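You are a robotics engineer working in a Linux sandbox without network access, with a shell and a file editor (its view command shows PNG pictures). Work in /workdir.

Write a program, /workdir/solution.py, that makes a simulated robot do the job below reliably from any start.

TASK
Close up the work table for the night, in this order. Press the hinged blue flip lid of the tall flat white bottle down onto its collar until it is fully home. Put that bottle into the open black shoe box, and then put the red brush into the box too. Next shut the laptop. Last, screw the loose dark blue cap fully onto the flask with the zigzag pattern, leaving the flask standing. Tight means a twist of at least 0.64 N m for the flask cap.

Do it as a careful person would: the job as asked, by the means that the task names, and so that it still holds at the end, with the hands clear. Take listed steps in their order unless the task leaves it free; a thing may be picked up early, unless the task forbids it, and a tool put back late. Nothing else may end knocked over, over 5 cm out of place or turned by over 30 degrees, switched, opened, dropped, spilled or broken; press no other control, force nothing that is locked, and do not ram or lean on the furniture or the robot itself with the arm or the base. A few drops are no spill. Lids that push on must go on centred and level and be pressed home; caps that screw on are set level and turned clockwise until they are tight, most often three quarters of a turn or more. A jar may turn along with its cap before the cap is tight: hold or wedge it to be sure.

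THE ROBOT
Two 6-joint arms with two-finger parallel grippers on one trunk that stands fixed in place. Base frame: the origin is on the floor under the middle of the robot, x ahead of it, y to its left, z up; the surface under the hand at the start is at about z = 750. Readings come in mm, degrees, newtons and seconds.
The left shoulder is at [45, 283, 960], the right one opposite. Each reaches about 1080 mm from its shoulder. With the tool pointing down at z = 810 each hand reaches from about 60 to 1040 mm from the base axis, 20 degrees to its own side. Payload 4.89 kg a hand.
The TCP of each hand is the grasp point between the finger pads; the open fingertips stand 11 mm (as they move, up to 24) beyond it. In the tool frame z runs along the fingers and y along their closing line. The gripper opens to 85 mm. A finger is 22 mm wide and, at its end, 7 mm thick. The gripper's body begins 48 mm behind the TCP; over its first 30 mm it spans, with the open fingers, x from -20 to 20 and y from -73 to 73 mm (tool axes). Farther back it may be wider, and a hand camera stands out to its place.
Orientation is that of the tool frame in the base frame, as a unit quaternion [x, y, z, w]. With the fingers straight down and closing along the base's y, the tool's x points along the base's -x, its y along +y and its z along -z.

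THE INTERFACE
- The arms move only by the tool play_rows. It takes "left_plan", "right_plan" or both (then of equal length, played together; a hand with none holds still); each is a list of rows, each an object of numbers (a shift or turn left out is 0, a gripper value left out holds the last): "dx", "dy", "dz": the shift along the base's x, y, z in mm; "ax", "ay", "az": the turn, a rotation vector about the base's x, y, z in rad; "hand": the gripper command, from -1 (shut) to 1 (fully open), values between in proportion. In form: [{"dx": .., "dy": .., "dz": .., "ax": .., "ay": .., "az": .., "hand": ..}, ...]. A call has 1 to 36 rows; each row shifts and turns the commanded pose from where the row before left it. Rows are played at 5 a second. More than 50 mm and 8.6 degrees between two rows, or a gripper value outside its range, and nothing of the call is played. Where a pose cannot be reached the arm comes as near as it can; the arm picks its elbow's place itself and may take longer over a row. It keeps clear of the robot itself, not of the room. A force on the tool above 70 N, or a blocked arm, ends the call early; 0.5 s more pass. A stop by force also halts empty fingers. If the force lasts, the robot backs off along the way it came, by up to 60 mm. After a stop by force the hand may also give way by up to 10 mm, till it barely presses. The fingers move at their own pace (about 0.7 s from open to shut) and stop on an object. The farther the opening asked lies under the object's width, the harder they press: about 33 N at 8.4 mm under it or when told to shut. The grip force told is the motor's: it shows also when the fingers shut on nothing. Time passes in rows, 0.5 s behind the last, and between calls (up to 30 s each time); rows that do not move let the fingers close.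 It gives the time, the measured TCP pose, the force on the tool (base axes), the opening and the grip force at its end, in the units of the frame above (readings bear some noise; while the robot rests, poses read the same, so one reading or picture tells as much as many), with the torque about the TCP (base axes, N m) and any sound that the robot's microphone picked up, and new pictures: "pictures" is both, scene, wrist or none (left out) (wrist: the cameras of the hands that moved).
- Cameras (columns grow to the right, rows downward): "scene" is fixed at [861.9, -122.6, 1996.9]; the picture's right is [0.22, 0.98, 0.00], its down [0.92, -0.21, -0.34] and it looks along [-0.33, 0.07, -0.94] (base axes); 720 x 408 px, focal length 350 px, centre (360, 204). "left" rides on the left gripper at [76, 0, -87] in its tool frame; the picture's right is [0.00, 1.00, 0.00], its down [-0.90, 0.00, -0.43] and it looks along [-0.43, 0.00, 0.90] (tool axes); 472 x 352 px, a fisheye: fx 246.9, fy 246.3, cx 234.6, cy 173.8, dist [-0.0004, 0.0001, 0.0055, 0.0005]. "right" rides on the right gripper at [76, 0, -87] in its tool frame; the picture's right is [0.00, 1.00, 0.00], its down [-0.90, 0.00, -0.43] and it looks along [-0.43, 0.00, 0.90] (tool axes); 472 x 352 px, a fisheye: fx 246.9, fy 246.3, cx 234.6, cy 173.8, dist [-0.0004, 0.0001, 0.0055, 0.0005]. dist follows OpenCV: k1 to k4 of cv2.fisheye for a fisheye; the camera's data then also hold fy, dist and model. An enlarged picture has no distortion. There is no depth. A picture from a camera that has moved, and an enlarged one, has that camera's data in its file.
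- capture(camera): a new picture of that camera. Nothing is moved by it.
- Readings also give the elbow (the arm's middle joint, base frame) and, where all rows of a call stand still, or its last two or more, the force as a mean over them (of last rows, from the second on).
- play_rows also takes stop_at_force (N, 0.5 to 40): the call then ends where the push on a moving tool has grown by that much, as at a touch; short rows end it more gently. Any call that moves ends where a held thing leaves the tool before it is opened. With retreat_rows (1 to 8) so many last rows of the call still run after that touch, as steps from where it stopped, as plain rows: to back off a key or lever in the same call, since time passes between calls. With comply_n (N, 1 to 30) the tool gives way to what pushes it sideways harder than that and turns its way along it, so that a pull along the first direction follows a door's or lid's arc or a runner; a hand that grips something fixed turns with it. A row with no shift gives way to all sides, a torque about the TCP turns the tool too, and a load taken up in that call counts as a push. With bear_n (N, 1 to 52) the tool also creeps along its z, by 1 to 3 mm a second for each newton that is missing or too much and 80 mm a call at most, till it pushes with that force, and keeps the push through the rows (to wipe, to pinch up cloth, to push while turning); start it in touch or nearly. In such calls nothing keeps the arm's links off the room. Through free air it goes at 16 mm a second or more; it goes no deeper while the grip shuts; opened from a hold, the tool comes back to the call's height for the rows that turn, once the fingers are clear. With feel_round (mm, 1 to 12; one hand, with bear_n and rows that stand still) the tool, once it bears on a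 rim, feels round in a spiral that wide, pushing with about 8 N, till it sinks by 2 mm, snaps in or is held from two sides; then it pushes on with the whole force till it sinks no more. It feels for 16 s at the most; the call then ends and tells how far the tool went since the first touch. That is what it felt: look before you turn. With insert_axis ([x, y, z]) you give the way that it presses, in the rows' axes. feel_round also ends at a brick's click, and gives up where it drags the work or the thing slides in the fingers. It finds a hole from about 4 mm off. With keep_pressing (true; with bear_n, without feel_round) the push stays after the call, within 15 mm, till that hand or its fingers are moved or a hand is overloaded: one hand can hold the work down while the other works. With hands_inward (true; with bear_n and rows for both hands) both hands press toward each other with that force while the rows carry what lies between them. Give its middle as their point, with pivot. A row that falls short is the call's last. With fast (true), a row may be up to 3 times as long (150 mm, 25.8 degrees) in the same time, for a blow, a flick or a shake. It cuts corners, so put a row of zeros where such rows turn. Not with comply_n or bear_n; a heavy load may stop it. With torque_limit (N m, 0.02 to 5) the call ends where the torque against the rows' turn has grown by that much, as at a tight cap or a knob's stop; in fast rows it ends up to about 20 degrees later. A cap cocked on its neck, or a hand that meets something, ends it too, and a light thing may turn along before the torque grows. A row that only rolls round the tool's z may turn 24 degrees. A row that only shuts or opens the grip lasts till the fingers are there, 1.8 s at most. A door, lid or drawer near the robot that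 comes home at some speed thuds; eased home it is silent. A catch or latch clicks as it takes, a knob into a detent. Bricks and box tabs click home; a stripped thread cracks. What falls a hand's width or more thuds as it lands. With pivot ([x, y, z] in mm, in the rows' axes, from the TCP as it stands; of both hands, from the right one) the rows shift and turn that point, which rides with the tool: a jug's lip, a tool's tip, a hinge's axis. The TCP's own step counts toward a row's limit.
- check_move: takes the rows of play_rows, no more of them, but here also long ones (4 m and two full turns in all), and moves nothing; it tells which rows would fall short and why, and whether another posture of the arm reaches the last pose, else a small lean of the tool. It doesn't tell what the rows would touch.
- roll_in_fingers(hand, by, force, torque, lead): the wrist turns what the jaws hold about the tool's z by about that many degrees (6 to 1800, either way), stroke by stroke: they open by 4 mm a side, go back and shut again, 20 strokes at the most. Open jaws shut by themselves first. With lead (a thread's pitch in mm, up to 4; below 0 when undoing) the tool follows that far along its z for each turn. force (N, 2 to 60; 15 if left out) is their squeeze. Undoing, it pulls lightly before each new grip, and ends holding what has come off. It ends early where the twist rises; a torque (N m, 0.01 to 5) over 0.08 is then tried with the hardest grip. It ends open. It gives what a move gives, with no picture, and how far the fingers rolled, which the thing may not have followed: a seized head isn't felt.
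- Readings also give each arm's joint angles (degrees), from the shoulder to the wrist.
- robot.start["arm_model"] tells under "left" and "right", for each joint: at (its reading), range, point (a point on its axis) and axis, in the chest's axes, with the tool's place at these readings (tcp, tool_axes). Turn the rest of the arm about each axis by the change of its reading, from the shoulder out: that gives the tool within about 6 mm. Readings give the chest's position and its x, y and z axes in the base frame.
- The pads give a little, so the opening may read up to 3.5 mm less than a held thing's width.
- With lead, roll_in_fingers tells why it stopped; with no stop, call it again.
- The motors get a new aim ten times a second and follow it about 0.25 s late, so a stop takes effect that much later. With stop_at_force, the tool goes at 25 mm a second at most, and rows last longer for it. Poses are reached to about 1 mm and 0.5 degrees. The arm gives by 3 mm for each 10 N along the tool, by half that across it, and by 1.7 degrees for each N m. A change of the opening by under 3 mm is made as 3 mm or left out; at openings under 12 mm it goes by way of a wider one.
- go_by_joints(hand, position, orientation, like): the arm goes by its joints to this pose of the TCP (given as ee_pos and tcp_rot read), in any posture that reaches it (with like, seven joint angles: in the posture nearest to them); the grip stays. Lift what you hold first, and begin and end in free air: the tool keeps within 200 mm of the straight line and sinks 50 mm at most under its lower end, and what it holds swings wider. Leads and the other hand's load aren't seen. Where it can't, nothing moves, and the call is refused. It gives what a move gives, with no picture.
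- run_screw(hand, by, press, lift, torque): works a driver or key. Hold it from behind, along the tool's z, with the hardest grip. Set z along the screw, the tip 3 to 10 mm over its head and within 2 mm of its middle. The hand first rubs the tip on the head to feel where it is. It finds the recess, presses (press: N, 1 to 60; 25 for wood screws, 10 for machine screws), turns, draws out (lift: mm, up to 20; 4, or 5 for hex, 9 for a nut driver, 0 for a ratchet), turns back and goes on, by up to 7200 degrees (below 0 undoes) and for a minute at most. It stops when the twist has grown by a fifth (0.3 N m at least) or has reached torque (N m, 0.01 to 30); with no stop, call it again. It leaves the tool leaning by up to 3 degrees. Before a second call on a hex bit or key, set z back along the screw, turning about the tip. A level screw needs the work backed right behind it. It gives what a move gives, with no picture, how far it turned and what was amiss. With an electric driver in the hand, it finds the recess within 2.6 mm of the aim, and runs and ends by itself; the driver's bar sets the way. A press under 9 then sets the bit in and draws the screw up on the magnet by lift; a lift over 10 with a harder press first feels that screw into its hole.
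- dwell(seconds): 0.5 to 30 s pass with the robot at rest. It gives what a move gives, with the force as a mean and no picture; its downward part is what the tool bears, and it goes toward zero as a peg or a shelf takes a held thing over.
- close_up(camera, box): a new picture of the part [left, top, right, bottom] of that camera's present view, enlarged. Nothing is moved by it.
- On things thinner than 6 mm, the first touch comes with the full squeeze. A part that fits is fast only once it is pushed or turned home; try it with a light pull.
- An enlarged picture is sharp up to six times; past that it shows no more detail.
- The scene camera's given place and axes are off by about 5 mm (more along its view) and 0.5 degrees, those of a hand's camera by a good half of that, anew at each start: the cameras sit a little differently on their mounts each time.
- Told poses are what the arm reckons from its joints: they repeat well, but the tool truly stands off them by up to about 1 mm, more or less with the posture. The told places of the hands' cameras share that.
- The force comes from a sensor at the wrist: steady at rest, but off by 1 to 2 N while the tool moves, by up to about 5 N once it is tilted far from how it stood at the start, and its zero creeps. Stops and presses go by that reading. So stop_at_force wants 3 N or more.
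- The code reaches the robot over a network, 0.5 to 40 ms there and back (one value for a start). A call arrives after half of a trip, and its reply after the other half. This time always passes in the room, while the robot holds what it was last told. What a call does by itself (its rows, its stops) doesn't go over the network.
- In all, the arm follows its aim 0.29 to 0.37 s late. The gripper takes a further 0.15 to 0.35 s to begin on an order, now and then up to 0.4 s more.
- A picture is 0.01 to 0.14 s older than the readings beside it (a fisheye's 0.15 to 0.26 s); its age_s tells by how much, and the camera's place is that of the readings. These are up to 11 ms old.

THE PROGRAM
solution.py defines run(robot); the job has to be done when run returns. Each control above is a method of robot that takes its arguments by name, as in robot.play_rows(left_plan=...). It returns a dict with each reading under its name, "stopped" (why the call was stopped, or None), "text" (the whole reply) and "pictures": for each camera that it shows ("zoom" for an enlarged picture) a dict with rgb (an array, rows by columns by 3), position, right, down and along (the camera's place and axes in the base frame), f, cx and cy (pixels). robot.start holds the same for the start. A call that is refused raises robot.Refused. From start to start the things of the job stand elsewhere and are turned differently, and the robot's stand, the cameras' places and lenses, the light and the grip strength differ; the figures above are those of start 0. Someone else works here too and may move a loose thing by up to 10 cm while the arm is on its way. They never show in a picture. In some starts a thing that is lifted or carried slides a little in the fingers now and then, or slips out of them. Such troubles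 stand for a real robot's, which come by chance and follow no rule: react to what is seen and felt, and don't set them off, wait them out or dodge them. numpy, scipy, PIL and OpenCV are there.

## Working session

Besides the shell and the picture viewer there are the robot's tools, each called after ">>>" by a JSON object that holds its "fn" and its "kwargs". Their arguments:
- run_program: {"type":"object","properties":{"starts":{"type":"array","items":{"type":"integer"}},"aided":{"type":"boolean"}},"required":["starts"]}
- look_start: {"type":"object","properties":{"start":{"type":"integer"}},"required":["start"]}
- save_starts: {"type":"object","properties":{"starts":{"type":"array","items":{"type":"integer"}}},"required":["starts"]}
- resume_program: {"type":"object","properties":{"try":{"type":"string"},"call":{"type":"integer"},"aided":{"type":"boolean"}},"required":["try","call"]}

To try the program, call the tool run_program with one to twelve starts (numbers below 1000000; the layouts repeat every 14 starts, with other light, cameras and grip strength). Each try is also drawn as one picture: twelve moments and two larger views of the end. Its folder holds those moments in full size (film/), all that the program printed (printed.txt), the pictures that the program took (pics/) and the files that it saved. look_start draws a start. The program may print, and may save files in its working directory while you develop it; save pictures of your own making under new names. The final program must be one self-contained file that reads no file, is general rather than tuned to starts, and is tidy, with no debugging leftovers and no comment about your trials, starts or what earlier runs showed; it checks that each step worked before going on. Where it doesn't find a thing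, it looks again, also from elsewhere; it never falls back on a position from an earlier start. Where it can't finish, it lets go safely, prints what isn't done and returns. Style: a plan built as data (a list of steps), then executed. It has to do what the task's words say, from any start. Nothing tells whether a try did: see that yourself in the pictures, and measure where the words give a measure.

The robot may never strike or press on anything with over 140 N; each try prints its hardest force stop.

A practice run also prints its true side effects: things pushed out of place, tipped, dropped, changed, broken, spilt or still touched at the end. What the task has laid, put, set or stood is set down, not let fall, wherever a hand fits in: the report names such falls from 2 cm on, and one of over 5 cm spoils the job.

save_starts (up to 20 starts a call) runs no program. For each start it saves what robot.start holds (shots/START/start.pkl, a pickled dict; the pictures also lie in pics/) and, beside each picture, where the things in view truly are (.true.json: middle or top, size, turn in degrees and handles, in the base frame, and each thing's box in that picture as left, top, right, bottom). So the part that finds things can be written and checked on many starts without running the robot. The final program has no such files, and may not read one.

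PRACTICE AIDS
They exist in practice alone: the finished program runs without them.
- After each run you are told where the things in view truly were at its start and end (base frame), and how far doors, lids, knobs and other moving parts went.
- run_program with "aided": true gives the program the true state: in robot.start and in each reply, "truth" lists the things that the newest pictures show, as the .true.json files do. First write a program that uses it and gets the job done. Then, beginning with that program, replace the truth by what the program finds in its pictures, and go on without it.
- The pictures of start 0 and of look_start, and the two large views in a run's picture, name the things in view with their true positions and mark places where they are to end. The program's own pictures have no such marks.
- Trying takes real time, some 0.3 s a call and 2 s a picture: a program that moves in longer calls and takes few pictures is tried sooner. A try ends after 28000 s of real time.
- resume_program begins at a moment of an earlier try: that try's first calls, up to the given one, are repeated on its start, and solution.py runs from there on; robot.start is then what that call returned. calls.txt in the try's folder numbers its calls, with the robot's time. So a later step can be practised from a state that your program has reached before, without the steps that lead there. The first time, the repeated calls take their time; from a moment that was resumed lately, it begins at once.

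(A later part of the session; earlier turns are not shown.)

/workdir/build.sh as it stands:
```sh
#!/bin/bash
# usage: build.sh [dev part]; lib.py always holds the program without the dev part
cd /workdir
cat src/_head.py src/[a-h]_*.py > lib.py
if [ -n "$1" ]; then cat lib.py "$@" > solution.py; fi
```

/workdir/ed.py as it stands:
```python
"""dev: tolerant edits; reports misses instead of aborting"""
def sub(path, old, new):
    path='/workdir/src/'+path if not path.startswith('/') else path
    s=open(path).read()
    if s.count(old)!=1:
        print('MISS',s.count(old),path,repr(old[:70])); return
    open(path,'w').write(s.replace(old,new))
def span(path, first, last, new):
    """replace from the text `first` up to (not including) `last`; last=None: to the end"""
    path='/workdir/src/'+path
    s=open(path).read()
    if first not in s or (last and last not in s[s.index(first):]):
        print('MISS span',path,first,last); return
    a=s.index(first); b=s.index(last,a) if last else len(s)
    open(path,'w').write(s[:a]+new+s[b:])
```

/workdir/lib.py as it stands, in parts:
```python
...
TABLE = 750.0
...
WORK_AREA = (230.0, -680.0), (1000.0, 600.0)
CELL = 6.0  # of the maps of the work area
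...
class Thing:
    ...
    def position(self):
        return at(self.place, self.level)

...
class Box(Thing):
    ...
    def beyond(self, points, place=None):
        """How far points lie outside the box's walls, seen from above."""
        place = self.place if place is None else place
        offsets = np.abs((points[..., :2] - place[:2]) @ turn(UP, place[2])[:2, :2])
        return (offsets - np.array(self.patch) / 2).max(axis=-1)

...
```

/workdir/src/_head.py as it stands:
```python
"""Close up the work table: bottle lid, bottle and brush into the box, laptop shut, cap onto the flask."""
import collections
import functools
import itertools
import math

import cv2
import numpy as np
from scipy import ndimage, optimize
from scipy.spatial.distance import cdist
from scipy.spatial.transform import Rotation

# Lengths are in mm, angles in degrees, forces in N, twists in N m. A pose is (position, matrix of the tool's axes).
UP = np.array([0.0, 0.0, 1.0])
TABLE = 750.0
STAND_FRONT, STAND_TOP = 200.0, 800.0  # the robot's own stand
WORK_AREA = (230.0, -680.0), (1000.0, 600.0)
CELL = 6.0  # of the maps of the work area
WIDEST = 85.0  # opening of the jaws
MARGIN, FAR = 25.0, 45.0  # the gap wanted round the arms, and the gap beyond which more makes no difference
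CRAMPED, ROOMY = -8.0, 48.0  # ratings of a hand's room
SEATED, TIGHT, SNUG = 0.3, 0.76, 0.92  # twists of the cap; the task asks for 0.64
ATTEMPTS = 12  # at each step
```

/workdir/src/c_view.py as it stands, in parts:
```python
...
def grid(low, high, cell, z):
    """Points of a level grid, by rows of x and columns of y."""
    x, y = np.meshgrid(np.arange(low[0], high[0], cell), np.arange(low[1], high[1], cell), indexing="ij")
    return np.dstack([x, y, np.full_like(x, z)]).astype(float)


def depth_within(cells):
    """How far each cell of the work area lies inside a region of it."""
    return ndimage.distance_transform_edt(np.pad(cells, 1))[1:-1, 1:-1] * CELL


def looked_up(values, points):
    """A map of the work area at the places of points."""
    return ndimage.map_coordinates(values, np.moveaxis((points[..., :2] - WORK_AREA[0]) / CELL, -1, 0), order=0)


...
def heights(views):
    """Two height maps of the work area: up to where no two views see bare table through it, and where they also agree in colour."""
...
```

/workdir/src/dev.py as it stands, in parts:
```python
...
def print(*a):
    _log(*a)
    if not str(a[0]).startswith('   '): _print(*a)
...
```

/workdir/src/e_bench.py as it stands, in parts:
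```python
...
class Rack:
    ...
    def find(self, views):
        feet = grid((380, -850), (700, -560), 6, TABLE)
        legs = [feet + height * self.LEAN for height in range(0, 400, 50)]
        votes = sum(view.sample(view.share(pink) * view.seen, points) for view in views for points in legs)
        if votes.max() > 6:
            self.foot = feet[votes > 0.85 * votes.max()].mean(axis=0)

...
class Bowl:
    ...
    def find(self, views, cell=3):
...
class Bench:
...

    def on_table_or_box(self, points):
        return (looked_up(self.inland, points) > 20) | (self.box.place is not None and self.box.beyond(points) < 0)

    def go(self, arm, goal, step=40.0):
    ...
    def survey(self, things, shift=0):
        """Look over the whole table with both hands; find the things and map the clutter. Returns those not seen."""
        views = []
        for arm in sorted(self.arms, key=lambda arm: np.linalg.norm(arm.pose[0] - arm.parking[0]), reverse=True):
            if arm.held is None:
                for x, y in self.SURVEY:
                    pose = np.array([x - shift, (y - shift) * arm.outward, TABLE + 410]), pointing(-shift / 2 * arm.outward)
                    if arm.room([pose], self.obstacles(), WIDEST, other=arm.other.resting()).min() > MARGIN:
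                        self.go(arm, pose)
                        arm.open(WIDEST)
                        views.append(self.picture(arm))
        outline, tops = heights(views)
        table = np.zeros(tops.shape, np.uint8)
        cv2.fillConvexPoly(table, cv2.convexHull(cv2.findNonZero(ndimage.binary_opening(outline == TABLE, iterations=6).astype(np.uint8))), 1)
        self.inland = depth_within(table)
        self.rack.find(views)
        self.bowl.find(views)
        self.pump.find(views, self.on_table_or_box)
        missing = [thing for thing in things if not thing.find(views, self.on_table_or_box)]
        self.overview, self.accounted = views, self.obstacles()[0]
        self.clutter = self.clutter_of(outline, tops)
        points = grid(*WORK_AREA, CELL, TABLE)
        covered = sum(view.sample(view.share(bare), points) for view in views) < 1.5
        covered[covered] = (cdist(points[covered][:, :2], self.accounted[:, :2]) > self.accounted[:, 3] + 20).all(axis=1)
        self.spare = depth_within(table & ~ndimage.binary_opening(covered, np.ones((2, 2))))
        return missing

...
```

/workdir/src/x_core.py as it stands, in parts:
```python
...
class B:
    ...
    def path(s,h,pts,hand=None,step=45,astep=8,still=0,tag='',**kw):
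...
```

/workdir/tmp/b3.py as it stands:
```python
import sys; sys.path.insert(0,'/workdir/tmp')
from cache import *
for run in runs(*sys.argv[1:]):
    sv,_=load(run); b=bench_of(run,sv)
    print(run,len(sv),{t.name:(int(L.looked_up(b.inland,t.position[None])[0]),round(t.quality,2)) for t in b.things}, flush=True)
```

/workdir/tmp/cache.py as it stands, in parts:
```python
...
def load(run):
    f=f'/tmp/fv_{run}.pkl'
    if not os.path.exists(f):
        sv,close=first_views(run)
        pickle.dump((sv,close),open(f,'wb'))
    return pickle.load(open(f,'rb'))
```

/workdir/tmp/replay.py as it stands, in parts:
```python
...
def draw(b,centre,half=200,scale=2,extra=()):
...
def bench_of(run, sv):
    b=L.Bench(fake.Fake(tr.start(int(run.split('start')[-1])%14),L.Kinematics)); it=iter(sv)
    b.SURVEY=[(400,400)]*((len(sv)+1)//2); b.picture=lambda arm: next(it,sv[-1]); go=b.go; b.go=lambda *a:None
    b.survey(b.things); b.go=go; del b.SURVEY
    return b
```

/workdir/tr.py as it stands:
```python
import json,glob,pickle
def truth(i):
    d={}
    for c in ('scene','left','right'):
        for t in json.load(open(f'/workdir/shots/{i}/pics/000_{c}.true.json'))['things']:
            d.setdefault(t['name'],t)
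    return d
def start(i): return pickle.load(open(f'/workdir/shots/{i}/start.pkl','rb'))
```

```bash
cd /workdir; pkill -f b3.py; sed 's/np.float64//g' /tmp/a1.txt /tmp/a2.txt
```

```text
046_start100 10 {'box': (210, (0.98)), 'bottle': (216, (0.7)), 'brush': (300, (0.8)), 'laptop': (222, (0.87)), 'flask': (138, (0.88)), 'cap': (174, (0.79))}
046_start101 10 {'box': (156, (0.97)), 'bottle': (198, (0.79)), 'brush': (324, (0.8)), 'laptop': (234, (0.89)), 'flask': (72, (0.86)), 'cap': (174, (0.83))}
046_start102 10 {'box': (62, (0.95)), 'bottle': (150, (0.75)), 'brush': (324, (0.76)), 'laptop': (240, (0.84)), 'flask': (156, (0.79)), 'cap': (174, (0.82))}
046_start103 10 {'box': (0, (0.98)), 'bottle': (138, (0.72)), 'brush': (324, (0.84)), 'laptop': (240, (0.89)), 'flask': (96, (0.91)), 'cap': (168, (0.91))}
046_start104 10 {'box': (135, (0.99)), 'bottle': (264, (0.71)), 'brush': (318, (0.63)), 'laptop': (228, (0.86)), 'flask': (120, (0.87)), 'cap': (168, (0.84))}
046_start105 10 {'box': (0, (0.99)), 'bottle': (21, (0.87)), 'brush': (330, (0.83)), 'laptop': (240, (0.89)), 'flask': (198, (0.94)), 'cap': (168, (0.86))}
046_start106 10 {'box': (50, (0.99)), 'bottle': (252, (0.62)), 'brush': (228, (0.79)), 'laptop': (106, (0.91)), 'flask': (114, (0.94)), 'cap': (174, (0.84))}
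046_start107 10 {'box': (132, (0.99)), 'bottle': (18, (0.87)), 'brush': (324, (0.77)), 'laptop': (240, (0.88)), 'flask': (198, (0.93)), 'cap': (174, (0.87))}
046_start108 10 {'box': (8, (0.99)), 'bottle': (72, (0.82)), 'brush': (324, (0.83)), 'laptop': (234, (0.89)), 'flask': (162, (0.89)), 'cap': (168, (0.85))}
046_start109 10 {'box': (0, (0.99)), 'bottle': (144, (0.72)), 'brush': (255, (0.77)), 'laptop': (186, (0.87)), 'flask': (144, (0.94)), 'cap': (174, (0.93))}
046_start110 10 {'box': (45, (0.98)), 'bottle': (66, (0.81)), 'brush': (330, (0.81)), 'laptop': (240, (0.88)), 'flask': (234, (0.94)), 'cap': (174, (0.9))}
046_start111 10 {'box': (0, (0.98)), 'bottle': (180, (0.78)), 'brush': (276, (0.83)), 'laptop': (192, (0.91)), 'flask': (174, (0.95)), 'cap': (180, (0.83))}
052_start112 10 {'box': (0, (0.99)), 'bottle': (60, (0.74)), 'brush': (234, (0.79)), 'laptop': (114, (0.91)), 'flask': (48, (0.88)), 'cap': (162, (0.8))}
052_start113 10 {'box': (0, (0.99)), 'bottle': (241, (0.75)), 'brush': (324, (0.84)), 'laptop': (234, (0.9)), 'flask': (180, (0.91)), 'cap': (168, (0.82))}
052_start114 10 {'box': (210, (0.98)), 'bottle': (216, (0.73)), 'brush': (324, (0.79)), 'laptop': (240, (0.85)), 'flask': (138, (0.94)), 'cap': (174, (0.74))}
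052_start115 10 {'box': (156, (0.96)), 'bottle': (192, (0.72)), 'brush': (316, (0.76)), 'laptop': (222, (0.83)), 'flask': (68, (0.75)), 'cap': (168, (0.8))}
052_start116 10 {'box': (64, (0.96)), 'bottle': (152, (0.83)), 'brush': (330, (0.76)), 'laptop': (240, (0.87)), 'flask': (162, (0.91)), 'cap': (174, (0.9))}
052_start117 10 {'box': (0, (0.98)), 'bottle': (144, (0.81)), 'brush': (324, (0.81)), 'laptop': (240, (0.87)), 'flask': (96, (0.82)), 'cap': (162, (0.88))}
052_start118 10 {'box': (96, (1.0)), 'bottle': (258, (0.74)), 'brush': (318, (0.64)), 'laptop': (234, (0.87)), 'flask': (114, (0.91)), 'cap': (174, (0.92))}
052_start119 10 {'box': (0, (0.97)), 'bottle': (18, (0.85)), 'brush': (324, (0.82)), 'laptop': (240, (0.87)), 'flask': (192, (0.9)), 'cap': (174, (0.86))}
052_start120 10 {'box': (63, (0.99)), 'bottle': (246, (0.78)), 'brush': (276, (0.82)), 'laptop': (186, (0.91)), 'flask': (108, (0.9)), 'cap': (174, (0.9))}
052_start121 10 {'box': (156, (0.98)), 'bottle': (24, (0.79)), 'brush': (330, (0.75)), 'laptop': (240, (0.86)), 'flask': (192, (0.89)), 'cap': (168, (0.86))}
052_start122 10 {'box': (8, (0.97)), 'bottle': (48, (0.74)), 'brush': (324, (0.8)), 'laptop': (240, (0.87)), 'flask': (151, (0.87)), 'cap': (132, (0.86))}
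056_start124 10 {'box': (45, (0.99)), 'bottle': (66, (0.79)), 'brush': (324, (0.82)), 'laptop': (234, (0.87)), 'flask': (240, (0.91)), 'cap': (168, (0.81))}
056_start125 10 {'box': (0, (0.97)), 'bottle': (177, (0.79)), 'brush': (223, (0.78)), 'laptop': (114, (0.89)), 'flask': (174, (0.89)), 'cap': (168, (0.74))}
056_start126 10 {'box': (0, (0.99)), 'bottle': (60, (0.65)), 'brush': (276, (0.85)), 'laptop': (192, (0.92)), 'flask': (138, (0.92)), 'cap': (174, (0.88))}
056_start127 10 {'box': (0, (0.99)), 'bottle': (232, (0.74)), 'brush': (318, (0.77)), 'laptop': (234, (0.86)), 'flask': (174, (0.89)), 'cap': (168, (0.8))}
056_start128 10 {'box': (201, (0.98)), 'bottle': (210, (0.83)), 'brush': (318, (0.84)), 'laptop': (222, (0.86)), 'flask': (132, (0.96)), 'cap': (168, (0.77))}
056_start129 10 {'box': (156, (0.98)), 'bottle': (192, (0.8)), 'brush': (330, (0.84)), 'laptop': (240, (0.88)), 'flask': (66, (0.91)), 'cap': (174, (0.87))}
056_start130 10 {'box': (62, (0.96)), 'bottle': (150, (0.74)), 'brush': (324, (0.8)), 'laptop': (234, (0.86)), 'flask': (162, (0.85)), 'cap': (174, (0.82))}
056_start131 10 {'box': (0, (0.98)), 'bottle': (138, (0.83)), 'brush': (330, (0.82)), 'laptop': (240, (0.88)), 'flask': (96, (0.94)), 'cap': (174, (0.84))}
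056_start132 10 {'box': (108, (0.99)), 'bottle': (258, (0.81)), 'brush': (318, (0.67)), 'laptop': (234, (0.86)), 'flask': (114, (0.92)), 'cap': (166, (0.86))}
056_start133 10 {'box': (30, (0.98)), 'bottle': (60, (0.87)), 'brush': (330, (0.84)), 'laptop': (240, (0.89)), 'flask': (192, (0.93)), 'cap': (174, (0.84))}
056_start134 10 {'box': (63, (0.99)), 'bottle': (246, (0.77)), 'brush': (276, (0.75)), 'laptop': (192, (0.89)), 'flask': (114, (0.89)), 'cap': (174, (0.76))}
056_start135 10 {'box': (150, (0.99)), 'bottle': (30, (0.81)), 'brush': (324, (0.75)), 'laptop': (240, (0.85)), 'flask': (204, (0.91)), 'cap': (174, (0.86))}
057_start136 10 {'box': (6, (0.99)), 'bottle': (66, (0.8)), 'brush': (318, (0.81)), 'laptop': (240, (0.88)), 'flask': (156, (0.81)), 'cap': (174, (0.84))}
057_start137 10 {'box': (0, (0.97)), 'bottle': (144, (0.79)), 'brush': (253, (0.77)), 'laptop': (186, (0.88)), 'flask': (144, (0.96)), 'cap': (180, (0.85))}
057_start138 10 {'box': (43, (0.98)), 'bottle': (66, (0.82)), 'brush': (330, (0.78)), 'laptop': (240, (0.86)), 'flask': (234, (0.83)), 'cap': (174, (0.78))}
057_start139 10 {'box': (0, (0.97)), 'bottle': (183, (0.79)), 'brush': (282, (0.83)), 'laptop': (192, (0.91)), 'flask': (174, (0.93)), 'cap': (174, (0.8))}
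057_start140 10 {'box': (0, (0.99)), 'bottle': (66, (0.72)), 'brush': (276, (0.83)), 'laptop': (192, (0.92)), 'flask': (167, (0.93)), 'cap': (174, (0.92))}
057_start141 10 {'box': (0, (0.99)), 'bottle': (237, (0.8)), 'brush': (330, (0.85)), 'laptop': (246, (0.88)), 'flask': (180, (0.95)), 'cap': (174, (0.9))}
057_start142 10 {'box': (210, (0.99)), 'bottle': (210, (0.78)), 'brush': (298, (0.84)), 'laptop': (222, (0.87)), 'flask': (138, (0.95)), 'cap': (168, (0.68))}
057_start143 10 {'box': (156, (0.98)), 'bottle': (192, (0.77)), 'brush': (300, (0.8)), 'laptop': (228, (0.88)), 'flask': (60, (0.93)), 'cap': (166, (0.65))}
057_start144 10 {'box': (67, (0.99)), 'bottle': (155, (0.74)), 'brush': (330, (0.78)), 'laptop': (240, (0.9)), 'flask': (156, (0.9)), 'cap': (168, (0.93))}
057_start145 10 {'box': (0, (0.98)), 'bottle': (138, (0.82)), 'brush': (324, (0.83)), 'laptop': (240, (0.89)), 'flask': (96, (0.94)), 'cap': (174, (0.81))}
```

```bash
cd /workdir; cat > /tmp/e.py <<'EOF'
import sys; sys.path.insert(0,'.')
from ed import *
sub('e_bench.py','''    def on_table_or_box(self, points):
        return (looked_up(self.inland, points) > 20) | (self.box.place is not None and self.box.beyond(points) < 0)
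''','''    def on_table(self, points):
        return looked_up(self.inland, points) > 10
''')
span('e_bench.py','''        outline, tops = heights(views)
        table = np.zeros''','''        self.overview, self.accounted = views''','''        missing = [self.box] if self.box in things and not self.box.find(views, anywhere) else []
        points, (outline, tops) = grid(*WORK_AREA, CELL, TABLE), heights(views)
        table = ndimage.binary_opening(outline == TABLE, iterations=6)
        if self.box.place is not None:  # it can hide a whole corner of the table
            table |= self.box.beyond(points) < 0
        table = cv2.fillConvexPoly(np.zeros(table.shape, np.uint8), cv2.convexHull(cv2.findNonZero(table.astype(np.uint8))), 1)
        self.inland = depth_within(table)
        self.rack.find(views)
        self.bowl.find(views)
        self.pump.find(views, self.on_table)
        missing += [thing for thing in things if thing is not self.box and not thing.find(views, self.on_table)]
''')
sub('e_bench.py','''        points = grid(*WORK_AREA, CELL, TABLE)
        covered =''','''        covered =''')
sub('c_view.py','''def depth_within(cells):''','''def anywhere(points):
    return np.ones(points.shape[:-1], bool)


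def depth_within(cells):''')
EOF
python3 /tmp/e.py; grep -n "on_table_or_box" -r src tmp/*.py | head; ./build.sh; cat > tmp/b3.py <<'EOF'
import sys,time; sys.path.insert(0,'/workdir/tmp')
from cache import *
for run in sys.argv[1:]:
    t0=time.time(); sv,_=load(run); b=bench_of(run,sv)
    print(run,len(sv),{t.name:(int(L.looked_up(b.inland,t.position[None])[0]),float(round(t.quality,2))) for t in b.things}, len(b.clutter), round(time.time()-t0), flush=True)
    im=draw(b,(600,0),half=650,scale=1); 
    m=cv2.resize(np.uint8(b.inland>0)*255,None,fx=6,fy=6,interpolation=cv2.INTER_NEAREST)
    cs,_=cv2.findContours(m,cv2.RETR_EXTERNAL,cv2.CHAIN_APPROX_SIMPLE); cv2.drawContours(im,[c+[int(-680+650),int(230-600+650)] for c in cs],-1,(0,160,0),2)
    cv2.imwrite(f'/tmp/map_{run}.png',im[250:1080])
EOF
export OMP_NUM_THREADS=1 OPENBLAS_NUM_THREADS=1; timeout 400 python3 tmp/b3.py 052_start119 052_start121 057_start141 052_start112; python3 - <<'EOF'
import cv2,numpy as np
ims=[cv2.resize(cv2.imread(f'/tmp/map_{r}.png'),None,fx=.5,fy=.5,interpolation=cv2.INTER_AREA) for r in '052_start119 052_start121 057_start141 052_start112'.split()]
cv2.imwrite('/workdir/tmp/o.png',np.vstack([np.hstack(ims[:2]),np.hstack(ims[2:])]))
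EOF
```

```text
tmp/b2.py:11:print(b.spots(vs,*L.WORK_AREA,bb.on_table_or_box))
tmp/e.py:40:        self.pump.find(views, self.on_table_or_box)
tmp/lib_a.py:1140:    def on_table_or_box(self, points):
tmp/lib_a.py:1190:        missing = [thing for thing in things if not thing.find(views, self.on_table_or_box)]
tmp/t51.py:7:    for name,calls,reg in (('survey',sv,b.on_table_or_box),('close',a,None),('first',range(34),b.on_table_or_box)):
tmp/v046.py:1128:    def on_table_or_box(self, points):
tmp/v046.py:1178:        missing = [thing for thing in things if not thing.find(views, self.on_table_or_box)]
tmp/v052.py:1140:    def on_table_or_box(self, points):
tmp/v052.py:1190:        missing = [thing for thing in things if not thing.find(views, self.on_table_or_box)]
tmp/v055.py:1150:    def on_table_or_box(self, points):
052_start119 10 {'box': (157, 0.97), 'bottle': (102, 0.84), 'brush': (324, 0.82), 'laptop': (240, 0.87), 'flask': (216, 0.9), 'cap': (180, 0.86)} 429 14
052_start121 10 {'box': (156, 0.98), 'bottle': (24, 0.79), 'brush': (330, 0.75), 'laptop': (240, 0.86), 'flask': (192, 0.89), 'cap': (168, 0.86)} 397 14
057_start141 10 {'box': (96, 0.99), 'bottle': (276, 0.8), 'brush': (330, 0.85), 'laptop': (246, 0.88), 'flask': (186, 0.95), 'cap': (174, 0.9)} 423 15
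052_start112 10 {'box': (96, 0.99), 'bottle': (78, 0.74), 'brush': (234, 0.79), 'laptop': (114, 0.91), 'flask': (48, 0.88), 'cap': (162, 0.8)} 276 14
```

View /workdir/tmp/o.png

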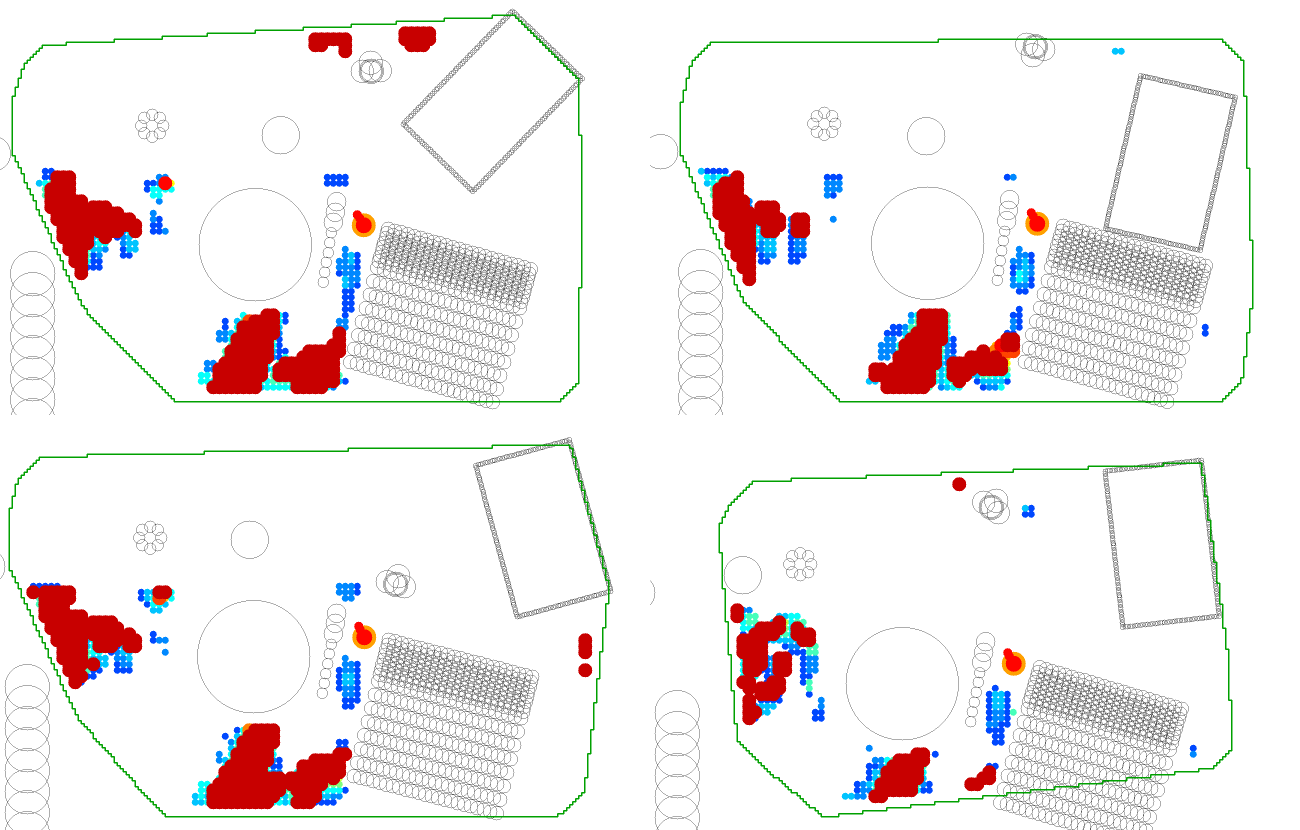

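```bash
cd /workdir; cat > /tmp/e.py <<'EOF'
import sys; sys.path.insert(0,'.')
from ed import *
sub('e_bench.py','''    def on_table(self, points):
        return looked_up(self.inland, points) > 10
''','''    def on_table_or_box(self, points):
        return (looked_up(self.inland, points) > 10) | (self.box.place is not None and self.box.beyond(points) < 0)
''')
sub('e_bench.py','self.pump.find(views, self.on_table)','self.pump.find(views, self.on_table_or_box)')
sub('e_bench.py','thing.find(views, self.on_table)]','thing.find(views, self.on_table_or_box)]')
sub('e_bench.py','''  # it can hide a whole corner of the table
            table |= self.box.beyond(points) < 0''','''  # it can hide a whole corner of the table, and overhang it a little
            table |= self.box.beyond(points) < -55''')
EOF
python3 /tmp/e.py; ./build.sh; export OMP_NUM_THREADS=1 OPENBLAS_NUM_THREADS=1; R="052_start119 052_start117 057_start141 052_start112 057_start137 057_start139 057_start136 057_start138 057_start147"; set -- $R; (timeout 400 python3 tmp/b3.py $1 $2 $3 $4 & timeout 400 python3 tmp/b3.py $5 $6 $7 $8 $9; wait); python3 - $R <<'EOF'
import cv2,numpy as np,sys
ims=[cv2.resize(cv2.imread(f'/tmp/map_{r}.png'),None,fx=.35,fy=.35,interpolation=cv2.INTER_AREA) for r in sys.argv[1:]]
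cv2.imwrite('/workdir/tmp/o.png',np.vstack([np.hstack(ims[k:k+3]) for k in (0,3,6)]))
EOF
```

```text
052_start119 10 {'box': (101, 0.97), 'bottle': (60, 0.84), 'brush': (324, 0.82), 'laptop': (240, 0.87), 'flask': (192, 0.9), 'cap': (174, 0.86)} 406 14
057_start137 10 {'box': (99, 0.97), 'bottle': (144, 0.79), 'brush': (294, 0.77), 'laptop': (186, 0.88), 'flask': (144, 0.96), 'cap': (180, 0.85)} 316 15
052_start117 10 {'box': (69, 0.98), 'bottle': (144, 0.81), 'brush': (324, 0.81), 'laptop': (240, 0.87), 'flask': (96, 0.82), 'cap': (162, 0.88)} 491 13
057_start139 10 {'box': (72, 0.97), 'bottle': (183, 0.79), 'brush': (282, 0.83), 'laptop': (192, 0.91), 'flask': (174, 0.93), 'cap': (174, 0.8)} 366 15
057_start141 10 {'box': (42, 0.99), 'bottle': (264, 0.8), 'brush': (330, 0.85), 'laptop': (246, 0.88), 'flask': (180, 0.95), 'cap': (174, 0.9)} 419 15
057_start136 10 {'box': (101, 0.98), 'bottle': (66, 0.8), 'brush': (318, 0.81), 'laptop': (240, 0.88), 'flask': (156, 0.81), 'cap': (174, 0.84)} 352 14
052_start112 10 {'box': (55, 0.99), 'bottle': (60, 0.74), 'brush': (234, 0.79), 'laptop': (114, 0.91), 'flask': (48, 0.88), 'cap': (162, 0.8)} 275 14
057_start138 10 {'box': (96, 0.98), 'bottle': (66, 0.82), 'brush': (330, 0.78), 'laptop': (240, 0.86), 'flask': (234, 0.83), 'cap': (174, 0.78)} 390 14
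057_start147 10 {'box': (96, 0.95), 'bottle': (54, 0.78), 'brush': (324, 0.82), 'laptop': (240, 0.88), 'flask': (192, 0.92), 'cap': (174, 0.88)} 427 14
```

View /workdir/tmp/o.png

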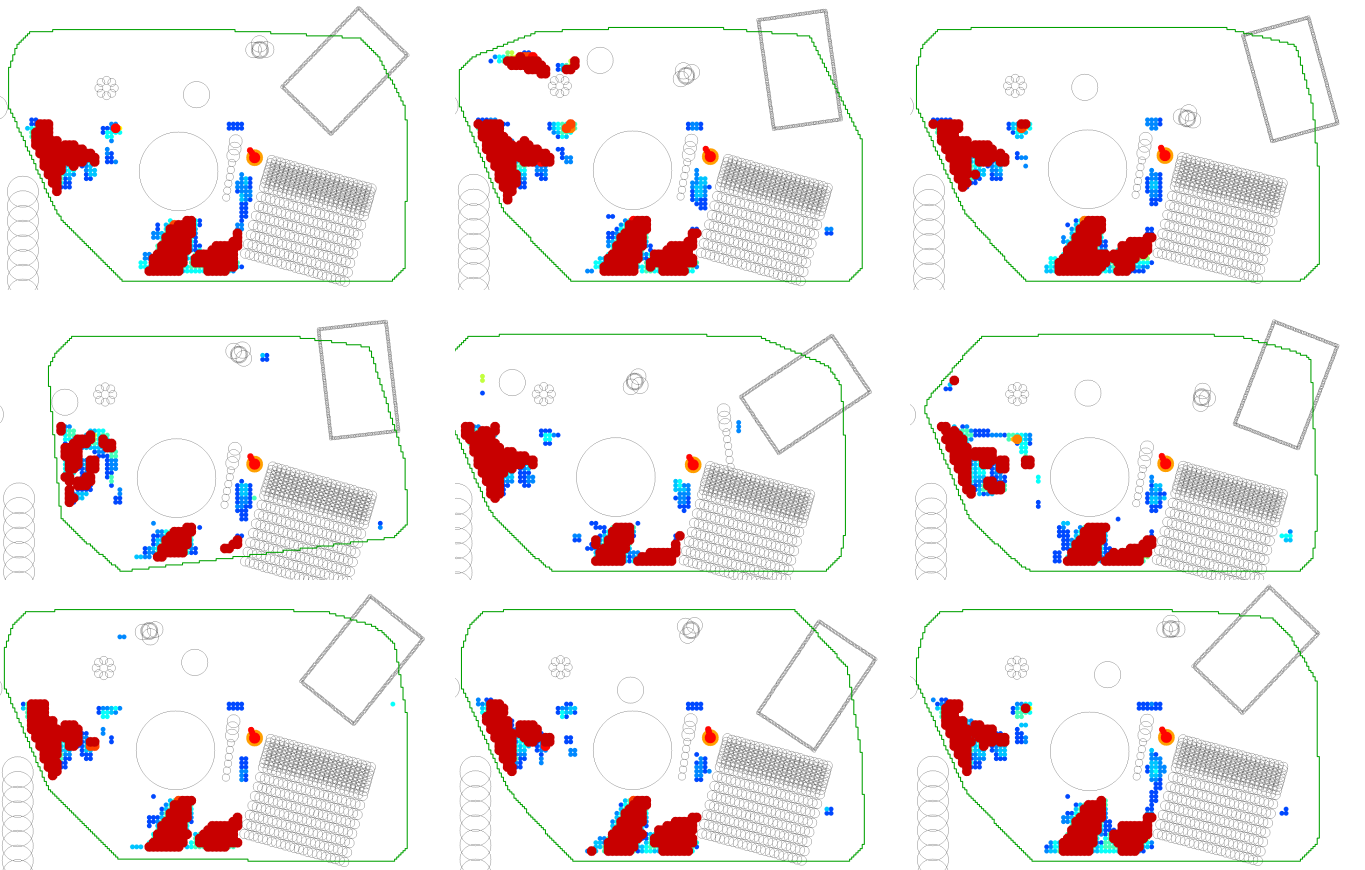

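```bash
cd /workdir; ./build.sh; python3 tmp/unused.py; cp lib.py solution.py; cp lib.py tmp/v061.py; python3 -m pyflakes solution.py 2>/dev/null | head; wc solution.py
```

```text
in guesses unused {'yaw'}
in pieces unused {'place', 'eye'}
in guesses unused {'yaw'}
in pieces unused {'eye'}
in guesses unused {'yaw'}
in shown_by unused {'view'}
in pieces unused {'eye'}
in pieces unused {'eye'}
in vantages unused {'bearing'}
in pieces unused {'eye'}
in pieces unused {'eye'}
in guesses unused {'yaw'}
in pieces unused {'eye'}
146 2043
undefined set()
 2042 11989 96992 solution.py
```

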